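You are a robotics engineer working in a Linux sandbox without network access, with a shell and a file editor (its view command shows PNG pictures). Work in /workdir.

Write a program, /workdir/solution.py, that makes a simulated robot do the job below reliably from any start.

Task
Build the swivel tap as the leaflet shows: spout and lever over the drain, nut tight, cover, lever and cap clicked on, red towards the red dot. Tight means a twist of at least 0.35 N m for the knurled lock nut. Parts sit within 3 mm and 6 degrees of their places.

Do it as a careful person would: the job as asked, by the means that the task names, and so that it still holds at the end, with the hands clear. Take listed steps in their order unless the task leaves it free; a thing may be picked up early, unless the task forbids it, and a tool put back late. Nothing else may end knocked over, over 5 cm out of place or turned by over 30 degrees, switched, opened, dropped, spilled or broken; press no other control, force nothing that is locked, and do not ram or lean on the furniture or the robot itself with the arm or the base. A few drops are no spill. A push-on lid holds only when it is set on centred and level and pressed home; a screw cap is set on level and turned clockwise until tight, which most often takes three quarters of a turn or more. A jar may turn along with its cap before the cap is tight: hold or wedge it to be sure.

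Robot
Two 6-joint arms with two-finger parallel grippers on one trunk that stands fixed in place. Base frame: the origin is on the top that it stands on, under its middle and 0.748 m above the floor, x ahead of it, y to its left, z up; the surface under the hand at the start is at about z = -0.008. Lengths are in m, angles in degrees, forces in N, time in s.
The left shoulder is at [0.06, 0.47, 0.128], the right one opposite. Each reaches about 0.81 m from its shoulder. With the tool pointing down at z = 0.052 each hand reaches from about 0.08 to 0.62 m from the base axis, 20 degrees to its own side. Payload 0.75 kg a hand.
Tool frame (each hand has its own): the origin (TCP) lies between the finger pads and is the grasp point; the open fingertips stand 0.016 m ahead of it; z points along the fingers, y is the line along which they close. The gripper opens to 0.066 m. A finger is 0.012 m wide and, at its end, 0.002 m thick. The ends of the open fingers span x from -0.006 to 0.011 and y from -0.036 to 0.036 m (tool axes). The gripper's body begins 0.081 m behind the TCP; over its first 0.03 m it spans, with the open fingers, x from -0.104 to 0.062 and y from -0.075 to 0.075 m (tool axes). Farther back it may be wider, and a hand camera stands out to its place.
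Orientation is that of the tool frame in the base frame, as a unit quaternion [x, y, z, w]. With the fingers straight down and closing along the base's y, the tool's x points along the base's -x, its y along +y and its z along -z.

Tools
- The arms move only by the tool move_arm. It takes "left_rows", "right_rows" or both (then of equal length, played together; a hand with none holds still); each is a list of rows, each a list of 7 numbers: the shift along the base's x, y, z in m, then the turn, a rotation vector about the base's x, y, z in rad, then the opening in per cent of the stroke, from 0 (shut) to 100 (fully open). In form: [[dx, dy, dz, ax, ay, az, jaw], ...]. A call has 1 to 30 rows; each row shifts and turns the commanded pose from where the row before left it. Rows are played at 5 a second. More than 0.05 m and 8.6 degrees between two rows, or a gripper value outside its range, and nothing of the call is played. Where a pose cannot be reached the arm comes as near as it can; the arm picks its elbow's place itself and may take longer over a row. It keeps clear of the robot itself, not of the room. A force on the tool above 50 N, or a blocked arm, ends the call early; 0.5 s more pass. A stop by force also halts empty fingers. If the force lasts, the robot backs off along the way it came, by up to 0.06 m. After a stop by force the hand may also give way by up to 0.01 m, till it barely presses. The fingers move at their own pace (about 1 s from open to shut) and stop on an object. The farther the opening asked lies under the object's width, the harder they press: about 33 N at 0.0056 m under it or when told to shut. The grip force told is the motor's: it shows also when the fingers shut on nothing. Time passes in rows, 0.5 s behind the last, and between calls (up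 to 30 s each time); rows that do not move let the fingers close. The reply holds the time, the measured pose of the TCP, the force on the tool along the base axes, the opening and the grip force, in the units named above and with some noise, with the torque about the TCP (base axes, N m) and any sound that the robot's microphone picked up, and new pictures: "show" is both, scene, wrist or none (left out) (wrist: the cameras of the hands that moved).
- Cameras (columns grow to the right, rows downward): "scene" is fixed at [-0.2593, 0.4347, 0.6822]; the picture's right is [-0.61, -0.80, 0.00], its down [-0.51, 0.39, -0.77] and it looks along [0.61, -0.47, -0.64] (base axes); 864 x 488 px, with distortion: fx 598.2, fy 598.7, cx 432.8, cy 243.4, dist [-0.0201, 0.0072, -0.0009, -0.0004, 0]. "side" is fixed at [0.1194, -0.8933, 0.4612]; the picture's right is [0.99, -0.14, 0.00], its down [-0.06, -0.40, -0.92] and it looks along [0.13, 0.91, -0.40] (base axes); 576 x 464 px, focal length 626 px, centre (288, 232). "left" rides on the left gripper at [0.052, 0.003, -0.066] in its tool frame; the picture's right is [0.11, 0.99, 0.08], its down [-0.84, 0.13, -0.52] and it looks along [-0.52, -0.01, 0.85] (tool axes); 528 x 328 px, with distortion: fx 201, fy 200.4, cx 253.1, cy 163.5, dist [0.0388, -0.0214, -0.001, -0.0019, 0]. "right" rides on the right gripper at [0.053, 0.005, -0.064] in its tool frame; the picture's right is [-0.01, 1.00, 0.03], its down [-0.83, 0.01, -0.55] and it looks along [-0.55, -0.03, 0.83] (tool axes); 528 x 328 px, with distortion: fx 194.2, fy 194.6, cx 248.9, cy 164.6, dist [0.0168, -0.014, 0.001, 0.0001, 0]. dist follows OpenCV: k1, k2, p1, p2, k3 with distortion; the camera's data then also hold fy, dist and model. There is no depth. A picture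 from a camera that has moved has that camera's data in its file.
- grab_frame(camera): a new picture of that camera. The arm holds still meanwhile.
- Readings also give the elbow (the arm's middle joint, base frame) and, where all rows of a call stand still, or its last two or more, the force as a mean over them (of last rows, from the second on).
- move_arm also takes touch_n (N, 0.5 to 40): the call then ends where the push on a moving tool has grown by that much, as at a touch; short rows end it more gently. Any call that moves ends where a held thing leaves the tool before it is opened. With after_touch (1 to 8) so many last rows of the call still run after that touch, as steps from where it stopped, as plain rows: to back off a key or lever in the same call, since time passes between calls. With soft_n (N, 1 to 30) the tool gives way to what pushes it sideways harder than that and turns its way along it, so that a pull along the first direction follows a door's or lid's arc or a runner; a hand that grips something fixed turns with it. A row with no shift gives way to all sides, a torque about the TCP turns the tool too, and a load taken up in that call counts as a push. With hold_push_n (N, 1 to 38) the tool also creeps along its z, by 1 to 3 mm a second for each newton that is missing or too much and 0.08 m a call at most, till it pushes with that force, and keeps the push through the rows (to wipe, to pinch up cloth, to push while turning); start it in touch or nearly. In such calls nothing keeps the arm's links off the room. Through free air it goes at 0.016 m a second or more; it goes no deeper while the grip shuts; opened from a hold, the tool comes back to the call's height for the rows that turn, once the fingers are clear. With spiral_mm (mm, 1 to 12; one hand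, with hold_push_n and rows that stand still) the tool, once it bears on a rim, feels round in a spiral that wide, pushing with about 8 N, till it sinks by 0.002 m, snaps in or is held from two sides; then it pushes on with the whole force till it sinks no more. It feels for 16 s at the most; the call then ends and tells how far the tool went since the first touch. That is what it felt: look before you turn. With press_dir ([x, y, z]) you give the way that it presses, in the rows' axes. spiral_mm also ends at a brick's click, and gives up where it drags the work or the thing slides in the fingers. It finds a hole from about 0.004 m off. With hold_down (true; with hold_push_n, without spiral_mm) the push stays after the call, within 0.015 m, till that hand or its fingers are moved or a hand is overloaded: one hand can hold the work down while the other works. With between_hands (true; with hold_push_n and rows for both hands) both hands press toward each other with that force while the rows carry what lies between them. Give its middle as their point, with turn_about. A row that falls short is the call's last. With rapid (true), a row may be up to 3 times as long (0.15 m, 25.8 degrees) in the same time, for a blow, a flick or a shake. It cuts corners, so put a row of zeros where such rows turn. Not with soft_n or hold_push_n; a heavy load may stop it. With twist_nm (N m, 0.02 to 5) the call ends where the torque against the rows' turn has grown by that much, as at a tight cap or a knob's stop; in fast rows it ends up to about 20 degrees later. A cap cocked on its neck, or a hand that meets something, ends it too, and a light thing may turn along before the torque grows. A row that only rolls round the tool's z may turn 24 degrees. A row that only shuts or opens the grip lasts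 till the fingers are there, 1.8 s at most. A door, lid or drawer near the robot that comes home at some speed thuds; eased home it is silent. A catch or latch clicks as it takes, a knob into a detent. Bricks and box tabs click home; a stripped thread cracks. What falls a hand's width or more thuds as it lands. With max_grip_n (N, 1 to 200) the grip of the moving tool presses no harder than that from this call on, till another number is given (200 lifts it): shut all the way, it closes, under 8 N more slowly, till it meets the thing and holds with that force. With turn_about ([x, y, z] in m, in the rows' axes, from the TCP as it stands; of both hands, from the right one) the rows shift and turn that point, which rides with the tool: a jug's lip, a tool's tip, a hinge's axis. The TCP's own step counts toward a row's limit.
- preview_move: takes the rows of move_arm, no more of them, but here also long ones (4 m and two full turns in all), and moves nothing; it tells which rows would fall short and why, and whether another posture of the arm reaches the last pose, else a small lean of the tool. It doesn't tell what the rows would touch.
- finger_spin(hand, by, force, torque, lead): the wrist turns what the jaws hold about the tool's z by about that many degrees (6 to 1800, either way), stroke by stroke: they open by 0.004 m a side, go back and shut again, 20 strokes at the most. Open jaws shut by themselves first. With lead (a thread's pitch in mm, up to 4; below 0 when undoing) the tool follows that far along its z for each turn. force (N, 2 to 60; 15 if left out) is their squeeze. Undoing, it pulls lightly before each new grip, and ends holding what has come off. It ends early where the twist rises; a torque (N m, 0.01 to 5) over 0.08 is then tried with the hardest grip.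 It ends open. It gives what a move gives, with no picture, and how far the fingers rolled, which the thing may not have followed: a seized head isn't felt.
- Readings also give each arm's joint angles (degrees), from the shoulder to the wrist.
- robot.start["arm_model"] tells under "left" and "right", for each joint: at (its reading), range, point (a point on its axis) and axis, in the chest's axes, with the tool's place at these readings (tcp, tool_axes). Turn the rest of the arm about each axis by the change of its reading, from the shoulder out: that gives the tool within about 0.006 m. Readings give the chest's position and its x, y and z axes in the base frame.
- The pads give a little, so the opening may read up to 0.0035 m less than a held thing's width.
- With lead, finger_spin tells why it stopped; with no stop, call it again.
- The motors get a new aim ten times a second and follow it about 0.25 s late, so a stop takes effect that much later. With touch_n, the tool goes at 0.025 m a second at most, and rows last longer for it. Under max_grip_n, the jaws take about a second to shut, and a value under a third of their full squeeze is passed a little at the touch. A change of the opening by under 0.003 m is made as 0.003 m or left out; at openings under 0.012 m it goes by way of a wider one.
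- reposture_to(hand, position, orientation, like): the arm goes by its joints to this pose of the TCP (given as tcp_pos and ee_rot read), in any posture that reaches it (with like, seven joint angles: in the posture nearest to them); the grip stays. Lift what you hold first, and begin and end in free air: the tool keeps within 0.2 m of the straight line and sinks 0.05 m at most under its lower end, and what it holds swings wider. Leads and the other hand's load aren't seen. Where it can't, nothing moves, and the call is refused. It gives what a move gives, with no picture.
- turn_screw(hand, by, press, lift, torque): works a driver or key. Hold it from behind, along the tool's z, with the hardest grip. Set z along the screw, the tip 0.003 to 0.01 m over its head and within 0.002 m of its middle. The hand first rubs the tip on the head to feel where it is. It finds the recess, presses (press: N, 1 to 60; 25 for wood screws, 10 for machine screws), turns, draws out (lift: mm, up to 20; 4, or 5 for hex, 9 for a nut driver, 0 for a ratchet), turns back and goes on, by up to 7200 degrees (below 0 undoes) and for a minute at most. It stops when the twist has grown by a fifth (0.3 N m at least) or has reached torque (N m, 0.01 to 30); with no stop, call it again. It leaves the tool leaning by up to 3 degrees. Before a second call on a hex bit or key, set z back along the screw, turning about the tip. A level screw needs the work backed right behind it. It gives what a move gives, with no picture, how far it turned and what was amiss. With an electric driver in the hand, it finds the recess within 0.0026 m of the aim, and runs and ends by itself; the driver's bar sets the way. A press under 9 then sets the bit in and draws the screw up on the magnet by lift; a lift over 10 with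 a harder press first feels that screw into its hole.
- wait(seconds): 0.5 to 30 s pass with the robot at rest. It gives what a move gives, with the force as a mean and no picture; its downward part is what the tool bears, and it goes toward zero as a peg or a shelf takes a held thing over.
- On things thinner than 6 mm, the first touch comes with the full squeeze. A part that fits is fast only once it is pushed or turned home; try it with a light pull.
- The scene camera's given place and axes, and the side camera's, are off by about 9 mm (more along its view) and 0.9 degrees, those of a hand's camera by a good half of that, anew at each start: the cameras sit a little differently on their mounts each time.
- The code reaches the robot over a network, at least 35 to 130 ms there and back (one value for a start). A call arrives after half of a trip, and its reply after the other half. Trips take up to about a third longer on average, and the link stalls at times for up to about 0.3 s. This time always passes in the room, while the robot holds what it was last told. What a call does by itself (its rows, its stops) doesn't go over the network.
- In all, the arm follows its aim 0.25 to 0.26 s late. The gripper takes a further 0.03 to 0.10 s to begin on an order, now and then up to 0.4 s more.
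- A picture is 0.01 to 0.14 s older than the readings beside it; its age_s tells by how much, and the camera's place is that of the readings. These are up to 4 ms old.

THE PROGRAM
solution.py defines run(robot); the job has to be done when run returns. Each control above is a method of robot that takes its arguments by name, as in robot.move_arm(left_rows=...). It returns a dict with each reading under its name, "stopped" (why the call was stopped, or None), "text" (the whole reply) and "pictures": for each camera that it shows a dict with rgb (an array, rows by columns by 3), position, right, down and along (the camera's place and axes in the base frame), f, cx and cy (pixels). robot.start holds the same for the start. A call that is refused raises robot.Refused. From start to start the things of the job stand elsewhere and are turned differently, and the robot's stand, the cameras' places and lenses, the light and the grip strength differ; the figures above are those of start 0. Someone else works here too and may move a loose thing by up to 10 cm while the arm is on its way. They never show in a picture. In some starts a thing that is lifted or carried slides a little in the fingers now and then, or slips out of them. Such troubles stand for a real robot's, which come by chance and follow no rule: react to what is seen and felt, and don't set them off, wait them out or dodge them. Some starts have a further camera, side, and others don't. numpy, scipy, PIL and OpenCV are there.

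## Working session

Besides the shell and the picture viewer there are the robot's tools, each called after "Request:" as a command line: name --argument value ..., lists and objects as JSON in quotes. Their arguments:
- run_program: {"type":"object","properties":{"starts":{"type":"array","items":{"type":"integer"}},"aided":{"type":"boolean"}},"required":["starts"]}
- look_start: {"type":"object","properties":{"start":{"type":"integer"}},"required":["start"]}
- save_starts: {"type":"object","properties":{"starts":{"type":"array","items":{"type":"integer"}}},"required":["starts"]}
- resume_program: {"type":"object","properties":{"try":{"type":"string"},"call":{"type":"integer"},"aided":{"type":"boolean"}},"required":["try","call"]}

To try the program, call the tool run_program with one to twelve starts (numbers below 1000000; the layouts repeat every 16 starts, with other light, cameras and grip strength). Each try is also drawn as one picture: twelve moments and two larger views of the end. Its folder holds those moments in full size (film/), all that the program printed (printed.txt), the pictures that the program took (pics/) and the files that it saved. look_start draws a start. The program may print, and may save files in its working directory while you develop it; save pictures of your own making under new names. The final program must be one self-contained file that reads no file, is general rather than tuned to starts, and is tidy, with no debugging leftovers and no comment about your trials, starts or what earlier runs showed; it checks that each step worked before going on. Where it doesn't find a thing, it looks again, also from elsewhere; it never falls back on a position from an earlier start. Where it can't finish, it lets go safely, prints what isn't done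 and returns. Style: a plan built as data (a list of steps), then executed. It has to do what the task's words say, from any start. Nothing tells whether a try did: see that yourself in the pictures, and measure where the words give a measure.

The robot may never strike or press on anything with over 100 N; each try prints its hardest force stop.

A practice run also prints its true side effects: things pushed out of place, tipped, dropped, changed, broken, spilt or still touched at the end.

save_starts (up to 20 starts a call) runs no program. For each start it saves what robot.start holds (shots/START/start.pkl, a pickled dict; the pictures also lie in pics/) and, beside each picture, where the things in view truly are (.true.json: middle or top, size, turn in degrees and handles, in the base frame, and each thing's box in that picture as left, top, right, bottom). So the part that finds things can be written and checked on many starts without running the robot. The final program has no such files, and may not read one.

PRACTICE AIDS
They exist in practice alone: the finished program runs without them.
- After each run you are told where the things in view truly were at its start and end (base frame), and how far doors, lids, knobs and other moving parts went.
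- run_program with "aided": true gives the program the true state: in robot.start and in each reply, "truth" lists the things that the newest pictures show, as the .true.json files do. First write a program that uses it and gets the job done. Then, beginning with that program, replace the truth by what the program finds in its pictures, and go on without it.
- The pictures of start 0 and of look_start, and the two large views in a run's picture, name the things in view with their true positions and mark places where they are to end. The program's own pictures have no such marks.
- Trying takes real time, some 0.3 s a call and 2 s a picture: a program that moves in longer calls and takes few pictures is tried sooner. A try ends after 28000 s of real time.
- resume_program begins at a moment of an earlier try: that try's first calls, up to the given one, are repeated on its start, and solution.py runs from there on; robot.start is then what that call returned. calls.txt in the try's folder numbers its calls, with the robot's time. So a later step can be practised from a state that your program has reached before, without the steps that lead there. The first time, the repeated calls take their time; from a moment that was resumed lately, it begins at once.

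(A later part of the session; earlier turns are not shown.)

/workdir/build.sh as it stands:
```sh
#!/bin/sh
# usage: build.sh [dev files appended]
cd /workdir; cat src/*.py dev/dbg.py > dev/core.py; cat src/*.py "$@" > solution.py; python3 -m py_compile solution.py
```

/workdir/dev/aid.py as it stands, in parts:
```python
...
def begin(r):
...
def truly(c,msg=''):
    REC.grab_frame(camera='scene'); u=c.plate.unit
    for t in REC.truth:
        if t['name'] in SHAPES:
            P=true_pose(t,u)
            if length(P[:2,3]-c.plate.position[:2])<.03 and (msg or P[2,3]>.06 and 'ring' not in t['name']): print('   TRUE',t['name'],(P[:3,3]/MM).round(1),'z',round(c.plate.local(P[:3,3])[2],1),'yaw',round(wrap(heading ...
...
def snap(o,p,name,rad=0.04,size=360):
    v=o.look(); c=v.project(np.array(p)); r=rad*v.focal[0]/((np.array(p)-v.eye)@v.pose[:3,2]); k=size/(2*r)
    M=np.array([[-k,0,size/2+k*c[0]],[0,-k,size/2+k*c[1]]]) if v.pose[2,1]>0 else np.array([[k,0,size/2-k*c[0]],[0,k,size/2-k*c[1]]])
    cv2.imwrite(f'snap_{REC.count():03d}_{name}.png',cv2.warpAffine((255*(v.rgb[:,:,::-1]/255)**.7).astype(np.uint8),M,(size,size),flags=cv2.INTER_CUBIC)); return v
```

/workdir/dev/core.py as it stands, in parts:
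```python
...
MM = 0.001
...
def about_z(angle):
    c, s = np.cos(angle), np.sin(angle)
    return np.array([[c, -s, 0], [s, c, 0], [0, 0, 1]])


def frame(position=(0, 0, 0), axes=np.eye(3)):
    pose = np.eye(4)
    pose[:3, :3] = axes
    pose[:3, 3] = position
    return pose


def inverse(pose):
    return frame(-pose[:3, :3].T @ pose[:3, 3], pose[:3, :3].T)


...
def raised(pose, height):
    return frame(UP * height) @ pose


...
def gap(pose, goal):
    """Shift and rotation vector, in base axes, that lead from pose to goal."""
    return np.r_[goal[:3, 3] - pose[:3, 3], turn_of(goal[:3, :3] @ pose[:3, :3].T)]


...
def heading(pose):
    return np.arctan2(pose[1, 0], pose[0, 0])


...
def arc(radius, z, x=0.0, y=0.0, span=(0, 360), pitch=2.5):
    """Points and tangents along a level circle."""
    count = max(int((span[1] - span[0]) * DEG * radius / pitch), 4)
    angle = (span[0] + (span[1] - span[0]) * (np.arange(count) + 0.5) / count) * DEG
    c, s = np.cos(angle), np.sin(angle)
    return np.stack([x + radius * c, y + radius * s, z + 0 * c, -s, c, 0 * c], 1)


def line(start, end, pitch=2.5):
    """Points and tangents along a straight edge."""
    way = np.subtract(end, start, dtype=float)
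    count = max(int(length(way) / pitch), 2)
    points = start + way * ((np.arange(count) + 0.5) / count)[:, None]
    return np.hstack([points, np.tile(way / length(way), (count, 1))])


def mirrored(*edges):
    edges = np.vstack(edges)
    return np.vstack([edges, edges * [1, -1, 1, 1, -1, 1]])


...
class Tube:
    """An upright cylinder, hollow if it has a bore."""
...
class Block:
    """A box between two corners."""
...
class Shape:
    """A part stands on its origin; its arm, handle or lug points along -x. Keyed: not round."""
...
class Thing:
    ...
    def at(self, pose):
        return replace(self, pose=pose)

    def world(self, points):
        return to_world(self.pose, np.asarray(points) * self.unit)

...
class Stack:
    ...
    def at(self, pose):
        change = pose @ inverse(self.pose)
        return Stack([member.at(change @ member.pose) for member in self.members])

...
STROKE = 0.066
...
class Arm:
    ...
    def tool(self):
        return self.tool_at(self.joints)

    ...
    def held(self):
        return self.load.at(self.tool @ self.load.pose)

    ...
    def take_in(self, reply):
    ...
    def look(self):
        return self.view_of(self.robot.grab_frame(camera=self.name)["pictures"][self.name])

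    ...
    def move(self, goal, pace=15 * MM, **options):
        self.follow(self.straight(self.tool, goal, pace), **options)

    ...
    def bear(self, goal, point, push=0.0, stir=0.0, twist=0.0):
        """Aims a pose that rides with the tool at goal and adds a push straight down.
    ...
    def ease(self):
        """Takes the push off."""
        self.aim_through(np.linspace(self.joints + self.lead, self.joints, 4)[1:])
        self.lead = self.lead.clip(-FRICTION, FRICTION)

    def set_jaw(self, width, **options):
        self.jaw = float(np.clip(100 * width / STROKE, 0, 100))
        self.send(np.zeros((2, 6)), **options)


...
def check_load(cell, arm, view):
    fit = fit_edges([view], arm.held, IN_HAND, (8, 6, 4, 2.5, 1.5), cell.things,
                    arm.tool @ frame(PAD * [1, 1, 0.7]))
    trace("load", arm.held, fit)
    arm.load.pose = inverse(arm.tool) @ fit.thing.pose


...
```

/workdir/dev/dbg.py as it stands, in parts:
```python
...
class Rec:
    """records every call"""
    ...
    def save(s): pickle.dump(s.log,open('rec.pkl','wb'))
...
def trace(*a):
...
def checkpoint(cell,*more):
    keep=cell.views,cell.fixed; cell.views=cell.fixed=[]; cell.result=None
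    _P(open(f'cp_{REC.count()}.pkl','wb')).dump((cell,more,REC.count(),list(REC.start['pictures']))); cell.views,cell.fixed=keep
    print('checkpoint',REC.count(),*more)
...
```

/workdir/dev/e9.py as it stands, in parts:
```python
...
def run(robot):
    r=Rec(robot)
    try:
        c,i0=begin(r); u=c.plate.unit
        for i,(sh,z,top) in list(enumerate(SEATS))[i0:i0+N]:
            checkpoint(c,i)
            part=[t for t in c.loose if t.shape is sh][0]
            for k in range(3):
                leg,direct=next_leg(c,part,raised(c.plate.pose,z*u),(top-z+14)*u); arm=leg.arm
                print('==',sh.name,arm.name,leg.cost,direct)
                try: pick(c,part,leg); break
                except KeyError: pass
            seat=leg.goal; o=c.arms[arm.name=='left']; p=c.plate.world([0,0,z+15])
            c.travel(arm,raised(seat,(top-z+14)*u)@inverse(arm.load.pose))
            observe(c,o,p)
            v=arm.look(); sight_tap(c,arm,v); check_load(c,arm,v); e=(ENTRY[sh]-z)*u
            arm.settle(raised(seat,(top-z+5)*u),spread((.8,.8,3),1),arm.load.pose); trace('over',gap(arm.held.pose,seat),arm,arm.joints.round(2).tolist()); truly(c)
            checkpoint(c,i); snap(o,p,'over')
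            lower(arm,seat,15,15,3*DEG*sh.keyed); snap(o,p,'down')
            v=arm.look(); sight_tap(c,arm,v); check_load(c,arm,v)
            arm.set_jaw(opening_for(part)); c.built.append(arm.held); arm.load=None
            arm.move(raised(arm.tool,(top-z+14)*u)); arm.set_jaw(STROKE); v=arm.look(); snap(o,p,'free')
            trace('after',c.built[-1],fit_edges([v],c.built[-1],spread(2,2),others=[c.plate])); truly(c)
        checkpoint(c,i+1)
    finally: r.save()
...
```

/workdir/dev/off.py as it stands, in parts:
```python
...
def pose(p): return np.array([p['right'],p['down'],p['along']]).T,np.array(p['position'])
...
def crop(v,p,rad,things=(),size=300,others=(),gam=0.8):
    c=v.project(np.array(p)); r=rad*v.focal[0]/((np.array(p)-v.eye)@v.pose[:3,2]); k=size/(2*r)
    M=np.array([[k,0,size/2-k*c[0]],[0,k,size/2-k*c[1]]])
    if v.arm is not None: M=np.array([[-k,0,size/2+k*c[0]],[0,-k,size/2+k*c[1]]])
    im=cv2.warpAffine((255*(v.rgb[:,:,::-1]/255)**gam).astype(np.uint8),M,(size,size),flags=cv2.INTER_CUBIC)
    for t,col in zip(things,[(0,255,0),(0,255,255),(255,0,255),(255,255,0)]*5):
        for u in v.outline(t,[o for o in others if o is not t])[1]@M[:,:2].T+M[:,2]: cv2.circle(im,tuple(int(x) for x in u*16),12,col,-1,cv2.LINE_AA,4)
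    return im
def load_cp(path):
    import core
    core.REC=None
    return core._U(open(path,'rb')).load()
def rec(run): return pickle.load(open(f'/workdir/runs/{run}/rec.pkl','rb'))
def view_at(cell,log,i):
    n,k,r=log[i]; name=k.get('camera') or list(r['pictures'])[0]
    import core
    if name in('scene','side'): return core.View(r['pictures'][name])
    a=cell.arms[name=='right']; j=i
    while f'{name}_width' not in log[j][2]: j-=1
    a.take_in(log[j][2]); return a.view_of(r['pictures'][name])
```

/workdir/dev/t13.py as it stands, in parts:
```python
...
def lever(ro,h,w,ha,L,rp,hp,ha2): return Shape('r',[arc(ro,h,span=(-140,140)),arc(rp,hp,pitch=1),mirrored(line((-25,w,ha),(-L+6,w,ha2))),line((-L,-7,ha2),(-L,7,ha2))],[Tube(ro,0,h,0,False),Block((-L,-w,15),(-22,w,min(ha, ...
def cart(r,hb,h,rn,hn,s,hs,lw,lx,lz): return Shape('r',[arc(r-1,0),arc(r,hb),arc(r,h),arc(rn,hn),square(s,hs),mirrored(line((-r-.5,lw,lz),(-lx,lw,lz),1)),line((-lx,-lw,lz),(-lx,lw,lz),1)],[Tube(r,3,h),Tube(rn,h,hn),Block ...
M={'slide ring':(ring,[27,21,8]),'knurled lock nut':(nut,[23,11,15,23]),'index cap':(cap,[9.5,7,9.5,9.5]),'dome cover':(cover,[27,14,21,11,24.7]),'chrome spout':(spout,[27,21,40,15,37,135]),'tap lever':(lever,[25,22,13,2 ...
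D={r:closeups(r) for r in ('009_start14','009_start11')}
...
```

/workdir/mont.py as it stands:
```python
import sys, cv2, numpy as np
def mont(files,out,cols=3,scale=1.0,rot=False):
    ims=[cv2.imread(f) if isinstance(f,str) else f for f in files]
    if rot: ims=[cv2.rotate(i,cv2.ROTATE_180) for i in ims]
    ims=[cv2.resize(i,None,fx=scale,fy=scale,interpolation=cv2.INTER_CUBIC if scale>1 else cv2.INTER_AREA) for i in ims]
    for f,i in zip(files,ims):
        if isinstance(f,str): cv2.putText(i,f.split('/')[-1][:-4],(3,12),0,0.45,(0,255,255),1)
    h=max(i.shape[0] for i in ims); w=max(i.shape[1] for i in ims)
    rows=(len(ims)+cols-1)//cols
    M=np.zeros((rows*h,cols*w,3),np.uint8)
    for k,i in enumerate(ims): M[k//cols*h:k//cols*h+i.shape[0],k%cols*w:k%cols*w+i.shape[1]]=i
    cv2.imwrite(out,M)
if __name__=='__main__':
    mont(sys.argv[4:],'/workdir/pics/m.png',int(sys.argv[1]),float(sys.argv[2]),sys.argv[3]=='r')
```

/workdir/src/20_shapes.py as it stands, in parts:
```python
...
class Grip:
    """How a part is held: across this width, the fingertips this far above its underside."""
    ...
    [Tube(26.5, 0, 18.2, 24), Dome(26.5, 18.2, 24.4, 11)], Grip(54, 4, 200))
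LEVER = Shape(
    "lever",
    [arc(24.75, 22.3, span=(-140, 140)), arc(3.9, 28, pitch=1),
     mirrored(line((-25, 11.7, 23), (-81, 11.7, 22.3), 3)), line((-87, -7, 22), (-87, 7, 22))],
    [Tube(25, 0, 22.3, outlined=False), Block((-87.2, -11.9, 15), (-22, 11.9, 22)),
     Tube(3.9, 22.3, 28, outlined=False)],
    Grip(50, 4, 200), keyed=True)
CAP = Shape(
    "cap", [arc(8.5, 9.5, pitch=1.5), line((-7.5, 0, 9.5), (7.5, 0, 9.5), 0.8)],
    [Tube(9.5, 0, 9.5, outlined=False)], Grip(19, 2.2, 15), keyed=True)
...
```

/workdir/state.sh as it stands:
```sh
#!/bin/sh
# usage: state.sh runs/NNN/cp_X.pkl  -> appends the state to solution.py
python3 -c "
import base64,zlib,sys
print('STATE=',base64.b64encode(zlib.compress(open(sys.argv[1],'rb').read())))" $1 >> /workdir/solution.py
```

Request:
resume_program --try "023_start10" --call 422 --aided true

```text
start 10: the program ran to its end; ended at 906 s after 43 calls; force stops 0; side effects: the hand isn't clear of mx lever; picture: runs/024_start10/film.png
truly, at the start (base frame, m): slide ring middle [0.186, 0.22, -0.005], turned 97.0 degrees; chrome spout middle [0.416, 0.19, 0.01], turned -88.0 degrees; slide ring middle [0.348, 0.388, -0.005], turned -43.0 degrees; tap cartridge middle [0.106, -0.229, 0.02], turned 123.0 degrees; knurled lock nut middle [0.298, -0.164, -0.001], turned 41.0 degrees; dome cover middle [0.289, -0.239, 0.003], turned 167.0 degrees; tap lever middle [0.388, -0.297, 0.005], turned 77.0 degrees; index cap middle [0.2, -0.189, -0.004], turned -71.0 degrees; leaflet middle [0.594, -0.092, 0.126], turned -100.0 degrees
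truly, at the end (base frame, m): slide ring middle [0.33, 0.033, 0.037], turned -113.0 degrees; chrome spout middle [0.28, 0.04, 0.059], turned -97.0 degrees; slide ring middle [0.329, 0.034, 0.083], turned 51.0 degrees; tap cartridge middle [0.328, 0.034, 0.097], turned -102.0 degrees; knurled lock nut middle [0.33, 0.034, 0.097], turned -34.0 degrees; dome cover middle [0.33, 0.034, 0.098], turned -70.0 degrees; tap lever middle [0.296, 0.035, 0.113], turned -94.0 degrees; index cap middle [0.2, -0.189, -0.004], turned -71.0 degrees; leaflet middle [0.594, -0.092, 0.126], turned -100.0 degrees
truly, parts that move: plumbing toolbox lid turns from 0 (shut) to 105 (open) degrees: -0 at the start, -0 to -0 on the way, -0 at the end
checkpoint 422 6
== lever right 5.970018383440387 True
[426] measure lever [0.7 0.6 2.4 | 0.0 -0.1 -0.5] 0.73/98 lean 0.4 true-est [-2. -2. -0.] yaw -1 tilt 0
[428] measure lever [-0.1 0.2 0.4 | -0.1 -0.1 -0.4] 0.82/95 lean 0.2 true-est [-2. -3. -0.] yaw -0 tilt 0
[430] pick gap [-0.1 0.5 -0.1 | -0.1 0.1 -0.0]
[431] closed r w45.9 g31 F[-1. -2.  3.]
[433] load lever [3.0 -5.8 -2.9 | -0.1 0.2 0.8] 0.72/72 lean 0.4 true-est [ -4.   3. -23.] yaw -1 tilt 0
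[438] tap plate [0.1 -0.7 1.3 | -0.2 -0.1 0.1] 0.81/108 lean 0.2 
[438] load lever [-0.4 0.5 -0.6 | 0.1 -0.2 0.4] 0.88/72 lean 0.2 true-est [ 4. -7.  3.] yaw -2 tilt 1
[443] over [-0.2 -0.8 -20.1 | -0.4 0.1 0.0] r w45.9 g30 F[-3. -6. -4.] [0.98, 0.77, 0.67, 0.23, 1.61, -1.19]
   TRUE knurled lock nut [330.  34.  90.] z 96.1 yaw 65 tilt 0
   TRUE dome cover [330.  34.  86.] z 91.8 yaw 29 tilt 0
   TRUE tap lever [333.1  28.9 136. ] z 145.3 yaw -1 tilt 1
checkpoint 444 6
[446] down 0 0 [-0.5 -1.2 -20.2 | -0.5 0.2 -0.1] r w45.9 g31 F[1. 3. 1.]
[447] down 2.48 1 [0.5 1.0 -12.8 | 0.4 -0.1 0.1] r w45.9 g31 F[ 0. -1. -1.]
[448] down 0.458 0 [0.2 -0.8 -9.3 | -0.0 0.0 0.1] r w45.9 g31 F[ 7. 11.  1.]
[449] down 0.722 0 [0.3 -1.5 -8.2 | -0.3 0.1 -0.1] r w45.9 g31 F[ 7. 10.  4.]
[450] down 2.46 1 [-1.5 1.5 -8.1 | -0.3 0.6 -0.1] r w45.9 g31 F[-0.  1. -2.]
[451] down 4.81 2 [-0.2 -1.1 -8.2 | -0.4 0.0 0.7] r w45.9 g30 F[-5. -8.  2.]
[452] down 7.28 3 [-0.3 -1.2 -8.3 | -0.8 0.3 0.4] r w45.9 g31 F[-5. -6.  6.]
[453] down 9.72 4 [-0.0 -0.8 -8.2 | -0.3 0.2 0.2] r w45.9 g31 F[-3. -6.  8.]
[454] down 12.1 5 [0.3 -0.2 -8.3 | -0.6 0.1 0.5] r w45.9 g31 F[-1. -4. 13.]
[455] down 14.6 6 [0.3 -0.2 -8.3 | -0.2 0.0 0.0] r w45.9 g31 F[-3. -6. 14.]
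[456] down 15 7 [0.3 -0.1 -8.3 | -0.6 0.2 0.2] r w45.9 g31 F[-2. -4. 16.]
[459] tap plate [0.4 -0.2 0.2 | -0.2 -0.2 0.1] 0.83/107 lean 0.3 
[459] load lever [-0.0 0.0 0.1 | 0.1 -0.0 -0.2] 0.89/72 lean 1.0 true-est [ 4. -8.  4.] yaw -1 tilt 1
[464] after lever [0.5 -0.6 -0.8 | 0.1 0.7 -1.2] 0.29/97 lean 1.0 true-est [ -4.  -4. -58.] yaw 6 tilt 50
   TRUE tap cartridge [329.6  33.7  69. ] z 73.6 yaw -3 tilt 0
   TRUE knurled lock nut [330.  34.  90.] z 96.1 yaw 65 tilt 0
   TRUE dome cover [330.  34.  86.] z 91.8 yaw 29 tilt 0
   TRUE tap lever [325.4  32.9  62. ] z 66.1 yaw 5 tilt 50
checkpoint 465 7
```

```bash
cd /workdir && head -6 runs/024_start10/printed.txt | cut -c1-400; python3 mont.py 3 1.2 n runs/024_start10/snap*
```

```text
checkpoint 422 6
== lever right 5.970018383440387 True
[426] measure lever [0.7 0.6 2.4 | 0.0 -0.1 -0.5] 0.73/98 lean 0.4 true-est [-2. -2. -0.] yaw -1 tilt 0
[428] measure lever [-0.1 0.2 0.4 | -0.1 -0.1 -0.4] 0.82/95 lean 0.2 true-est [-2. -3. -0.] yaw -0 tilt 0
[430] pick gap [-0.1 0.5 -0.1 | -0.1 0.1 -0.0]
[431] closed r w45.9 g31 F[-1. -2.  3.]
```

View /workdir/pics/m.png

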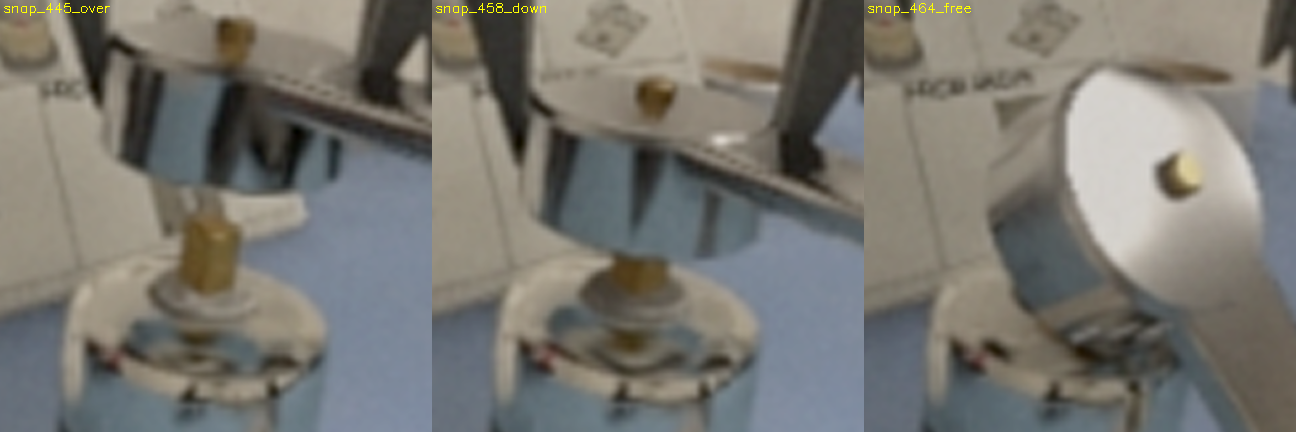

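```bash
cd /workdir; cat > dev/t22.py <<'E'
from off import *
from core import *
c,_,n0,_=load_cp('/workdir/runs/024_start10/cp_444.pkl'); L=rec('024_start10'); base=422
ims=[];i2=[]
for k in (433,438,459):
    v=view_at(c,L,k-base); a=v.arm; h=a.held
    if k==433: P=inverse(a.tool)@frame(h.position-np.array([2.6,-5.3,-3.5])*MM,h.pose[:3,:3]); print(P,a.load.pose)
    h2=h.at(a.tool@P)
    ims.append(crop(v,h.world([-15,0,15]),0.05,[],500)); i2.append(crop(v,h.world([-15,0,15]),0.05,[h,h2],500))
mont(ims+i2,'/workdir/pics/m.png',3)
E
cd dev; python3 t22.py
```

```text
[[ 0.6491 -0.6793 -0.3423  0.0043]
 [-0.7215 -0.6924  0.0061  0.0001]
 [-0.2412  0.243  -0.9396  0.0215]
 [ 0.      0.      0.      1.    ]] [[ 0.6491 -0.6793 -0.3423  0.    ]
 [-0.7215 -0.6924  0.0061 -0.0006]
 [-0.2412  0.243  -0.9396  0.0268]
 [ 0.      0.      0.      1.    ]]
```

View /workdir/pics/m.png

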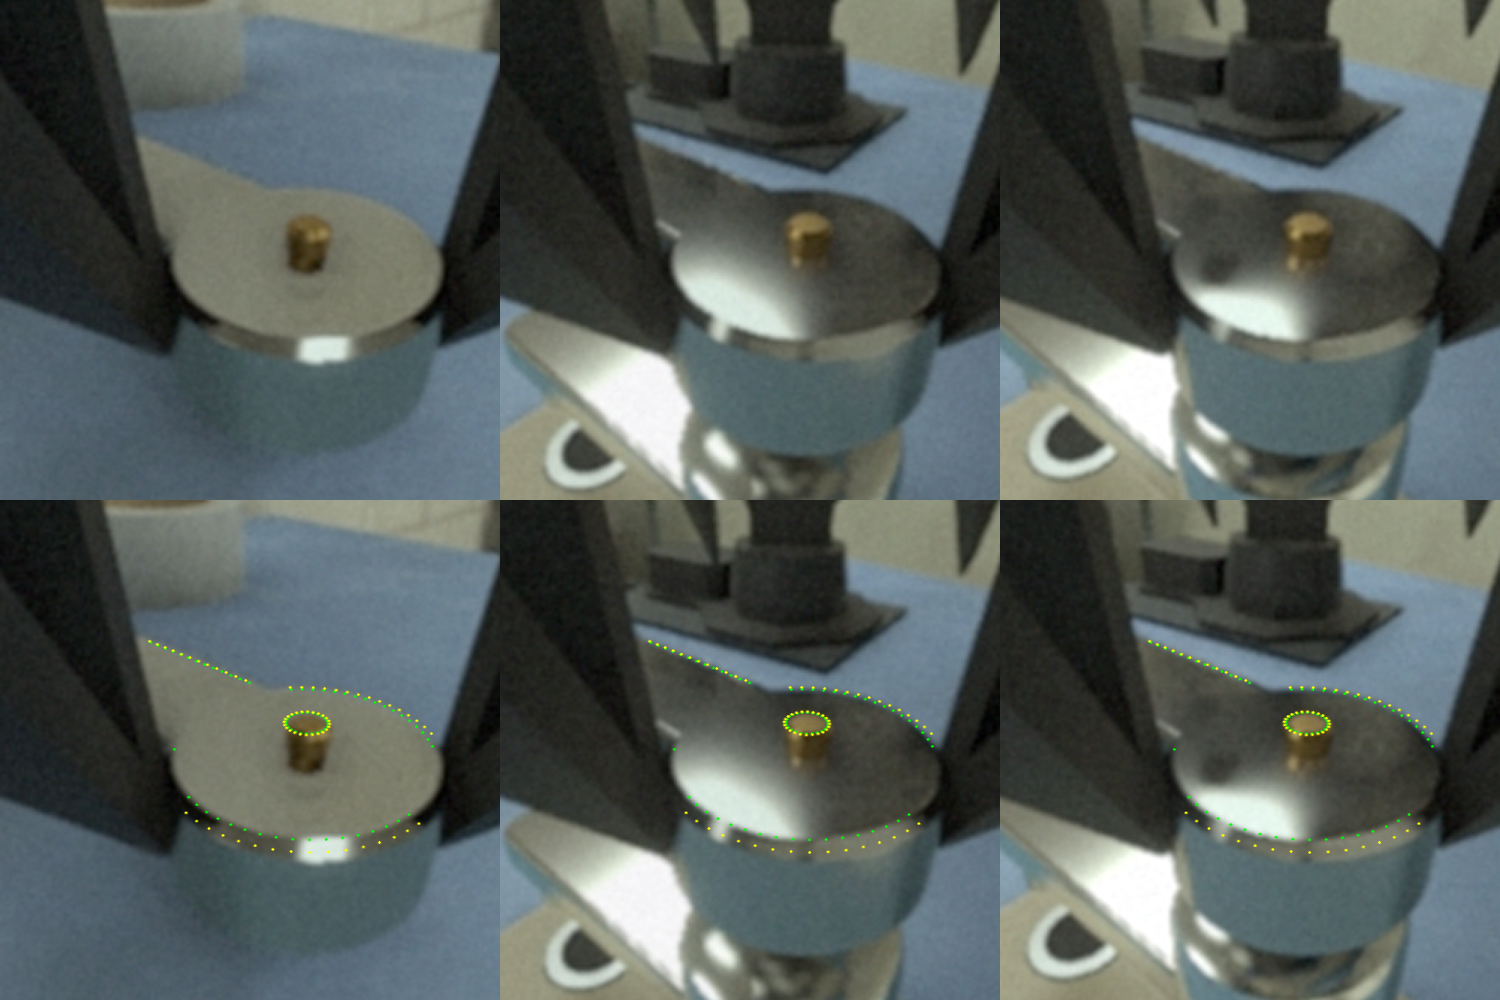

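```bash
cd /workdir && python3 - <<'E'
p='dev/t13.py'; s=open(p).read()
s=s.replace("def cart(","def lever(ro,h,w,ha,L,rp,hp,ha2,r2,h2): return Shape('r',[arc(ro,h,span=(-140,140)),arc(r2,h2,span=(-140,140)),arc(r2,0),arc(rp,hp,pitch=1),mirrored(line((-25,w,ha),(-L+6,w,ha2))),line((-L,-7,ha2),(-L,7,ha2))],[Tube(r2,0,h2),Tube(ro,h2,h,0,False),Block((-L,-w,15),(-22,w,min(ha,ha2)))])\ndef cart(")
s=s.replace("[25,22,13,22,88,3,28,22]","[23,22,12,22,88,3.5,28,22,25,20]")
open(p,'w').write(s)
E
cd dev; python3 t13.py lever
```

```text
009_start14 off [-3.  3. -2.]
009_start11 off [6. 2. 2.]
0.85 0.73 0.84 0.76 0.77 0.69 0.68 0.78 0.79 0.79 0.74 0.68 
 tap lever {'ro': 22.9, 'h': 22.12, 'w': 11.07, 'ha': 22.4, 'L': 87.36, 'rp': 4.01, 'hp': 25.64, 'ha2': 19.96, 'r2': 24.89, 'h2': 19.48} +- [0.05 0.13 0.03 0.18 0.22 0.02 0.14 0.28 0.05 0.14]
```

View /workdir/pics/fit_lever.png

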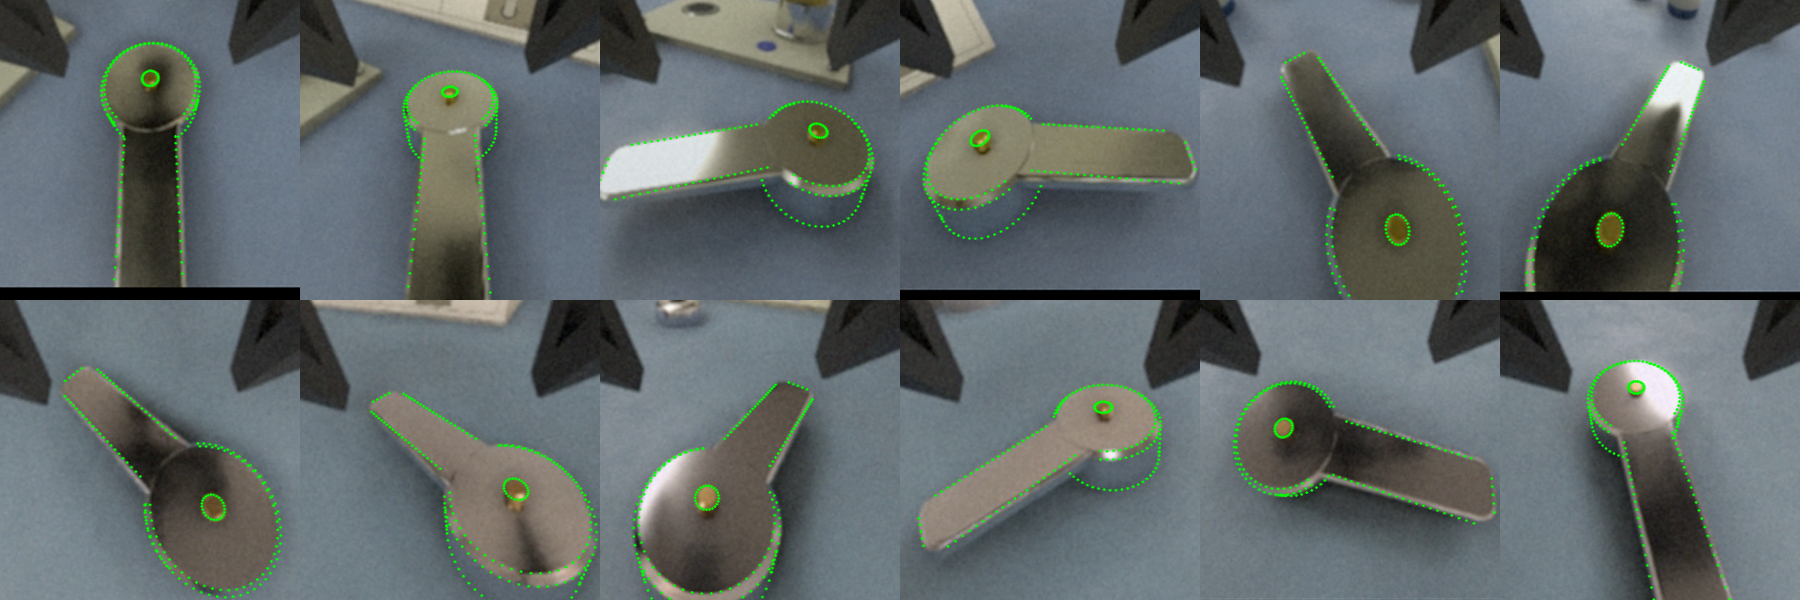

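```bash
cd /workdir && python3 - <<'E'
p='src/20_shapes.py'; s=open(p).read()
a=s.index('LEVER = Shape('); b=s.index('CAP = Shape(')
s=s[:a]+'''LEVER = Shape(
    "lever",
    [arc(22.9, 22, span=(-140, 140)), arc(25, 19.6, span=(-140, 140), pitch=4), arc(25, 0),
     arc(3.9, 26.3, pitch=1.5), mirrored(line((-25, 11.3, 21.8), (-81, 11.3, 21), 3)),
     line((-87.2, -7, 21), (-87.2, 7, 21))],
    [Tube(25, 0, 19.6), Tube(22.9, 19.6, 22, outlined=False), Tube(3, 22, 28, outlined=False),
     Block((-87.2, -11.9, 15), (-22, 11.9, 21))],
    Grip(50, 4, 200), keyed=True)
'''+s[b:]
open(p,'w').write(s)
E
./build.sh dev/dbg.py dev/aid.py dev/e9.py; ./state.sh runs/023_start10/cp_422.pkl
```

```text
(no output)
```

Request:
resume_program --try "023_start10" --call 422 --aided true

```text
start 10: the program ran to its end; ended at 884 s after 41 calls; force stops 0; side effects: none; picture: runs/025_start10/film.png
truly, at the start (base frame, m): slide ring middle [0.186, 0.22, -0.005], turned 97.0 degrees; chrome spout middle [0.416, 0.19, 0.01], turned -88.0 degrees; slide ring middle [0.348, 0.388, -0.005], turned -43.0 degrees; tap cartridge middle [0.106, -0.229, 0.02], turned 123.0 degrees; knurled lock nut middle [0.298, -0.164, -0.001], turned 41.0 degrees; dome cover middle [0.289, -0.239, 0.003], turned 167.0 degrees; tap lever middle [0.388, -0.297, 0.005], turned 77.0 degrees; index cap middle [0.2, -0.189, -0.004], turned -71.0 degrees; leaflet middle [0.594, -0.092, 0.126], turned -100.0 degrees
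truly, at the end (base frame, m): slide ring middle [0.33, 0.033, 0.037], turned -113.0 degrees; chrome spout middle [0.28, 0.04, 0.059], turned -97.0 degrees; slide ring middle [0.329, 0.034, 0.083], turned 51.0 degrees; tap cartridge middle [0.328, 0.034, 0.097], turned -102.0 degrees; dome cover middle [0.33, 0.034, 0.098], turned -70.0 degrees; tap lever middle [0.3, 0.038, 0.126], turned -99.0 degrees; index cap middle [0.2, -0.189, -0.004], turned -71.0 degrees; leaflet middle [0.594, -0.092, 0.126], turned -100.0 degrees
truly, parts that move: plumbing toolbox lid turns from 0 (shut) to 105 (open) degrees: -0 at the start, -0 to -0 on the way, -0 at the end
checkpoint 422 6
== lever right 5.970018383440387 True
[426] measure lever [1.0 -0.0 3.5 | -0.1 -0.0 -0.4] 0.75/158 lean 0.4 true-est [-3. -2. -1.] yaw -1 tilt 0
[428] measure lever [0.0 0.1 0.6 | -0.1 -0.2 0.2] 0.71/148 lean 0.2 true-est [-3. -2. -2.] yaw -1 tilt 0
[430] pick gap [-0.6 -0.5 -0.7 | -0.1 0.0 -0.3]
[431] closed r w45.9 g31 F[ 0. -0.  0.]
[433] load lever [0.2 -0.5 -0.6 | 0.0 -0.2 -0.7] 0.81/99 lean 0.2 true-est [ -3.  -1. -26.] yaw -0 tilt 0
[438] tap plate [0.3 -0.6 1.3 | -0.2 -0.1 0.1] 0.83/99 lean 0.2 
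[438] load lever [-0.1 -0.1 -0.0 | 0.1 -0.1 0.2] 0.85/99 lean 0.4 true-est [ 1. -3. -0.] yaw -1 tilt 1
[441] over [0.1 0.4 -14.9 | -0.0 -0.0 0.2] r w45.9 g30 F[3. 6. 0.] [0.99, 0.79, 0.66, 0.23, 1.61, -1.22]
   TRUE tap cartridge [329.6  33.7  69. ] z 73.6 yaw -3 tilt 0
   TRUE dome cover [330.  34.  86.] z 91.8 yaw 29 tilt 0
   TRUE tap lever [330.1  32.9 127. ] z 135.7 yaw -1 tilt 0
checkpoint 442 6
[444] down 0 0 [0.1 0.7 -14.6 | -0.1 0.1 -0.3] r w45.9 g30 F[2. 3. 0.]
[445] down 2.22 1 [0.9 0.2 -8.9 | 0.2 0.1 0.1] r w45.9 g30 F[5. 8. 1.]
[446] down 1.21 0 [0.8 0.2 -8.2 | 0.2 0.1 0.1] r w45.9 g31 F[2. 3. 1.]
[447] down 3.19 1 [0.6 0.2 -0.6 | 0.2 -0.0 -0.2] r w45.9 g30 F[-3. -2. -4.]
[448] down 1.04 0 [0.8 0.2 -0.5 | -0.1 0.1 -0.3] r w45.9 g31 F[ 8. 12.  2.]
[449] down 3.37 1 [0.6 0.3 -0.6 | -0.2 0.2 -0.2] r w45.9 g30 F[3. 5. 6.]
[450] down 5.81 2 [0.6 0.3 -0.5 | -0.3 0.1 0.1] r w45.9 g30 F[-1. -2.  4.]
[451] down 8.18 3 [0.6 0.3 -0.6 | -0.1 0.0 -0.0] r w45.9 g32 F[-4. -6.  3.]
[452] down 10.6 4 [0.6 0.3 -0.6 | -0.3 0.2 -0.1] r w45.9 g30 F[-2. -2.  9.]
[453] down 13 5 [0.6 0.4 -0.6 | -0.3 0.2 -0.1] r w45.9 g31 F[ 1.  2. 11.]
[454] down 15 6 [0.6 0.5 -0.6 | -0.1 0.1 -0.3] r w45.9 g31 F[-2. -3. 11.]
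[457] tap plate [0.1 -0.3 0.2 | -0.2 -0.2 0.0] 0.80/107 lean 0.2 
[457] load lever [0.1 0.0 -0.0 | -0.0 -0.0 -0.0] 0.83/99 lean 0.3 true-est [ 1. -2. -0.] yaw -0 tilt 0
[462] after lever [0.1 0.4 0.5 | -0.0 -0.2 -0.0] 0.84/158 lean 0.4 true-est [ 1. -3. -0.] yaw -0 tilt 0
   TRUE tap cartridge [329.6  33.7  69. ] z 73.6 yaw -3 tilt 0
   TRUE dome cover [330.  34.  86.] z 91.8 yaw 29 tilt 0
   TRUE tap lever [329.2  33.4 113. ] z 120.7 yaw 0 tilt 0
checkpoint 463 7
```

```bash
cd /workdir && python3 mont.py 3 1.2 n runs/025_start10/snap*
```

```text
(no output)
```

View /workdir/pics/m.png

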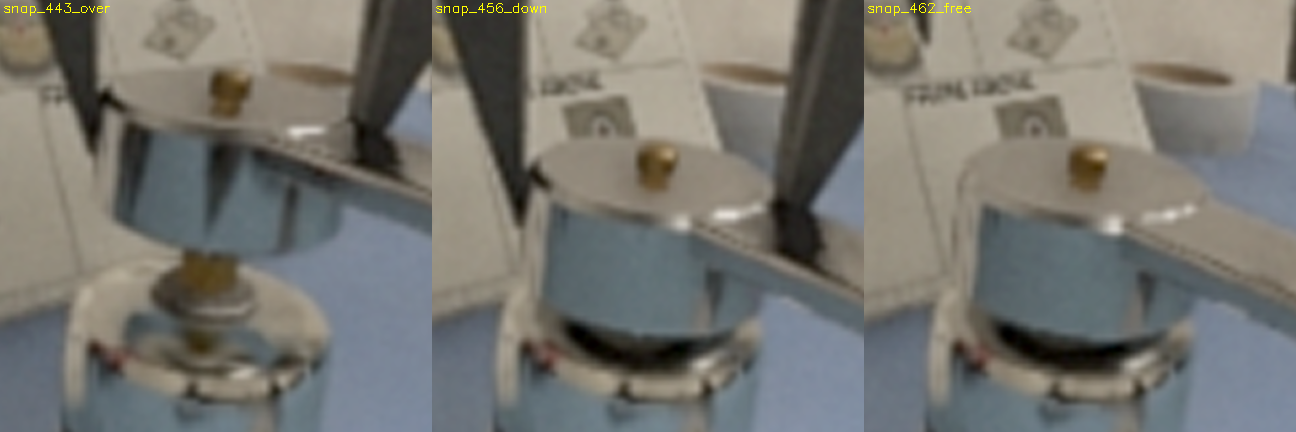

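```bash
cd /workdir && cat > dev/e10.py <<'E'
def run(robot):
    r=Rec(robot); c,i0=begin(r); arm=c.arms[1]; u=c.plate.unit; o=c.arms[0]; p=c.plate.world([0,0,130]); r.n0=455
    for a in c.arms: a.take_in(robot.start); a.lead*=0
    seat=frame(c.plate.world([0,0,118]),about_z(heading(arm.held.pose)))
    for push in range(9,42,3):
        arm.bear(raised(seat,-.001),arm.load.pose,push); trace(push,gap(seat,arm.held.pose),arm)
        if 'heard' in arm.said: break
    arm.ease(); snap(o,p,'down'); check_load(c,arm,arm.look())
    arm.set_jaw(STROKE); c.built.append(arm.held); arm.load=None; arm.move(raised(arm.tool,.04)); snap(o,p,'free'); truly(c)
    checkpoint(c,7); r.save()
E
./build.sh dev/dbg.py dev/aid.py dev/e10.py; ./state.sh runs/025_start10/cp_442.pkl
```

```text
(no output)
```

Request:
resume_program --try "025_start10" --call 455 --aided true

```text
start 10: the program ran to its end; ended at 894 s after 16 calls; force stops 0; side effects: none; picture: runs/026_start10/film.png
truly, at the start (base frame, m): slide ring middle [0.186, 0.22, -0.005], turned 97.0 degrees; chrome spout middle [0.416, 0.19, 0.01], turned -88.0 degrees; slide ring middle [0.348, 0.388, -0.005], turned -43.0 degrees; tap cartridge middle [0.106, -0.229, 0.02], turned 123.0 degrees; knurled lock nut middle [0.298, -0.164, -0.001], turned 41.0 degrees; dome cover middle [0.289, -0.239, 0.003], turned 167.0 degrees; tap lever middle [0.388, -0.297, 0.005], turned 77.0 degrees; index cap middle [0.2, -0.189, -0.004], turned -71.0 degrees; leaflet middle [0.594, -0.092, 0.126], turned -100.0 degrees
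truly, at the end (base frame, m): slide ring middle [0.33, 0.033, 0.037], turned -113.0 degrees; chrome spout middle [0.28, 0.04, 0.059], turned -97.0 degrees; slide ring middle [0.329, 0.034, 0.083], turned 51.0 degrees; tap cartridge middle [0.328, 0.034, 0.097], turned -102.0 degrees; dome cover middle [0.33, 0.034, 0.098], turned -70.0 degrees; tap lever middle [0.3, 0.038, 0.125], turned -99.0 degrees; index cap middle [0.2, -0.189, -0.004], turned -71.0 degrees; leaflet middle [0.594, -0.092, 0.126], turned -100.0 degrees
truly, parts that move: plumbing toolbox lid turns from 0 (shut) to 105 (open) degrees: -0 at the start, -0 to -0 on the way, -0 at the end
[456] 9 [-0.6 -0.3 2.6 | 0.3 -0.2 0.1] r w45.9 g31 F[ 7.  9. 11.]
[457] 12 [-0.6 -0.2 2.7 | 0.3 -0.2 0.2] r w45.9 g31 F[-3. -5.  8.]
[458] 15 [-0.6 -0.2 2.7 | 0.2 -0.0 0.3] r w45.9 g31 F[-1. -3. 11.]
[459] 18 [-0.6 -0.4 2.6 | 0.3 -0.2 0.1] r w45.9 g31 F[-1.  0. 15.]
[460] 21 [-0.5 -0.4 2.7 | 0.3 -0.2 0.1] r w45.9 g31 F[-0. -2. 18.]
[461] 24 [-0.7 -0.5 2.7 | 0.2 -0.0 0.3] r w45.9 g30 F[ 4.  6. 20.]
[462] 27 [-0.9 -0.6 2.7 | 0.2 -0.0 0.3] r w45.9 g31 F[ 1.  3. 23.]
[463] 30 [-0.9 -0.6 2.7 | 0.2 0.0 0.1] r w45.9 g31 F[ 1.  2. 24.]
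   [464]>> heard: snap
[464] 33 [-0.6 -0.6 1.7 | 0.3 -0.1 0.1] r w45.9 g31 F[ 6. 10. 28.]
[467] load lever [0.0 0.0 0.1 | -0.1 -0.1 0.1] 0.85/98 lean 0.3 true-est [ 1. -2. -0.] yaw -1 tilt 0
   TRUE tap cartridge [329.6  33.7  69. ] z 73.6 yaw -3 tilt 0
   TRUE dome cover [330.  34.  86.] z 91.8 yaw 29 tilt 0
   TRUE tap lever [329.2  33.4 112. ] z 119.6 yaw 0 tilt 0
checkpoint 471 7
```

```bash
cd /workdir && sed -i 's/lower(arm,seat,15,15,/lower(arm,seat,20,8,/' dev/e9.py; ./build.sh dev/dbg.py dev/aid.py dev/e9.py; ./state.sh runs/026_start10/cp_471.pkl
```

```text
(no output)
```

Request:
resume_program --try "026_start10" --call 471 --aided true

```text
start 10: the simulator could not run this start; take another
```

```bash
cd /workdir && head -8 runs/027_start10/printed.txt; python3 mont.py 3 1.2 n runs/027_start10/snap*
```

```text
checkpoint 471 7
== cap right 2.5150948452893966 True
[475] measure cap [0.5 0.5 2.9 | -0.0 -0.0 -1.1] 0.83/53 lean 0.1 true-est [-1. -2. -3.] yaw -0 tilt 0
[477] measure cap [0.2 1.9 4.6 | -0.0 -0.0 -1.0] 1.00/53 lean 0.0 true-est [-1. -4. -7.] yaw 1 tilt 0
[481] pick gap [-0.4 0.8 0.1 | -0.1 0.2 0.2]
[482] closed r w0.0 g21 F[-1. -2.  0.]
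[484] load cap [-0.0 0.0 0.0 | 0.0 0.0 -0.0] 0.00/0 lean 0.2 true-est [ -1.  -6. -34.] yaw 1 tilt 0
[489] tap plate [0.1 0.0 -1.0 | 0.1 -0.1 0.3] 0.91/127 lean 0.1 
```

View /workdir/pics/m.png

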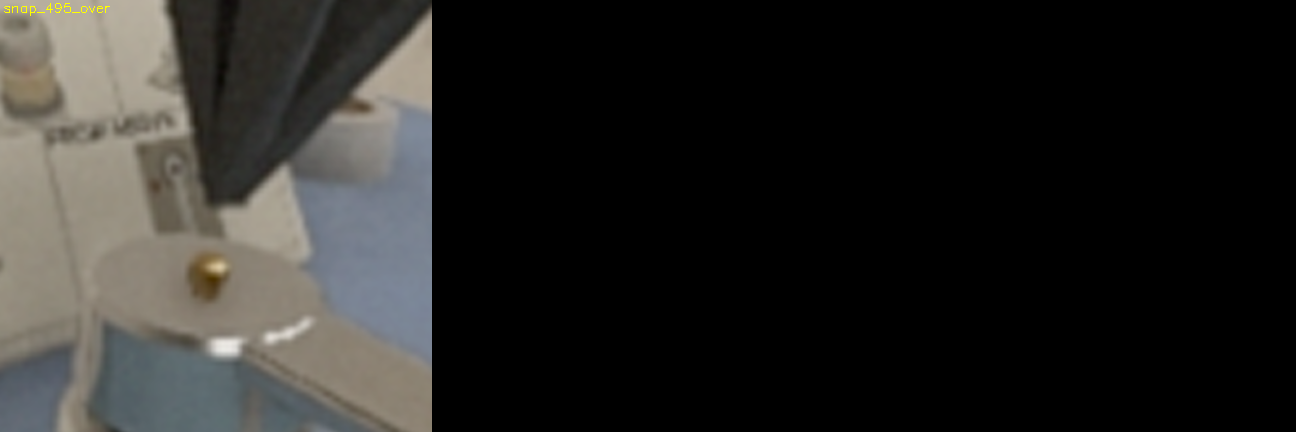

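```bash
cd /workdir && tail -22 runs/027_start10/printed.txt | cut -c1-250; ls runs/027_start10; tail -3 runs/027_start10/calls.txt | cut -c1-200
```

```text
[9786] down 8 9287 [0.4 2.8 -1.6 | 0.2 0.0 0.0] r w0.0 g22 F[-4. -6.  6.]
[9787] down 8 9288 [0.4 2.8 -1.6 | 0.2 0.0 0.0] r w0.0 g22 F[-4. -7.  6.]
[9788] down 8 9289 [0.4 2.8 -1.6 | 0.2 0.0 0.0] r w0.0 g21 F[-3. -8.  7.]
[9789] down 8 9290 [0.4 2.8 -1.6 | 0.2 0.0 0.0] r w0.0 g21 F[-3. -7.  7.]
[9790] down 8 9291 [0.4 2.8 -1.6 | 0.2 0.0 0.0] r w0.0 g21 F[-3. -6.  6.]
[9791] down 8 9292 [0.4 2.8 -1.6 | 0.2 0.0 0.0] r w0.0 g21 F[-4. -6.  7.]
[9792] down 8 9293 [0.4 2.8 -1.6 | 0.2 0.0 0.0] r w0.0 g21 F[-2. -7.  7.]
[9793] down 8 9294 [0.4 2.8 -1.6 | 0.2 0.0 0.0] r w0.0 g21 F[-3. -7.  6.]
[9794] down 8 9295 [0.4 2.8 -1.6 | 0.2 0.0 0.0] r w0.0 g21 F[-2. -8.  6.]
[9795] down 8 9296 [0.4 2.8 -1.6 | 0.2 0.0 0.0] r w0.0 g21 F[-4. -7.  7.]
[9796] down 8 9297 [0.4 2.8 -1.6 | 0.2 0.0 0.0] r w0.0 g21 F[-4. -6.  6.]
[9797] down 8 9298 [0.4 2.8 -1.6 | 0.2 0.0 0.0] r w0.0 g21 F[-4. -7.  5.]
[9798] down 8 9299 [0.4 2.8 -1.6 | 0.2 0.0 0.0] r w0.0 g21 F[-3. -7.  6.]
[9799] down 8 9300 [0.4 2.8 -1.6 | 0.2 0.0 0.0] r w0.0 g21 F[-3. -8.  6.]
[9800] down 8 9301 [0.4 2.8 -1.6 | 0.3 -0.0 0.0] r w0.0 g21 F[-3. -7.  5.]
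[9801] down 8 9302 [0.5 2.9 -1.5 | 0.1 -0.0 0.1] r w0.0 g21 F[ 4.  6. 14.]
[9802] down 8 9303 [0.4 2.8 -1.6 | 0.1 -0.0 0.0] r w0.0 g21 F[-3. -6.  6.]
[9803] down 8 9304 [0.5 2.9 -1.5 | 0.3 -0.0 0.0] r w0.0 g21 F[ 1. -0. 13.]
[9804] down 8 9305 [0.4 2.8 -1.6 | 0.1 0.1 0.1] r w0.0 g21 F[-1. -2.  8.]
[9805] down 8 9306 [0.4 2.8 -1.6 | 0.2 0.0 0.0] r w0.0 g22 F[-3. -7.  6.]
[9806] down 8 9307 [0.4 2.8 -1.6 | 0.2 0.0 0.0] r w0.0 g21 F[-3. -8.  7.]
[9807] down 8 9308 [0.4 2.8 -1.6 | 0.2 0.0 0.0] r w0.0 g21 F[-4. -7.  6.]
cp_471.pkl
cp_494.pkl
pics
printed.txt
snap_495_over.png
solution.pytail: cannot open 'runs/027_start10/calls.txt' for reading: No such file or directory
```

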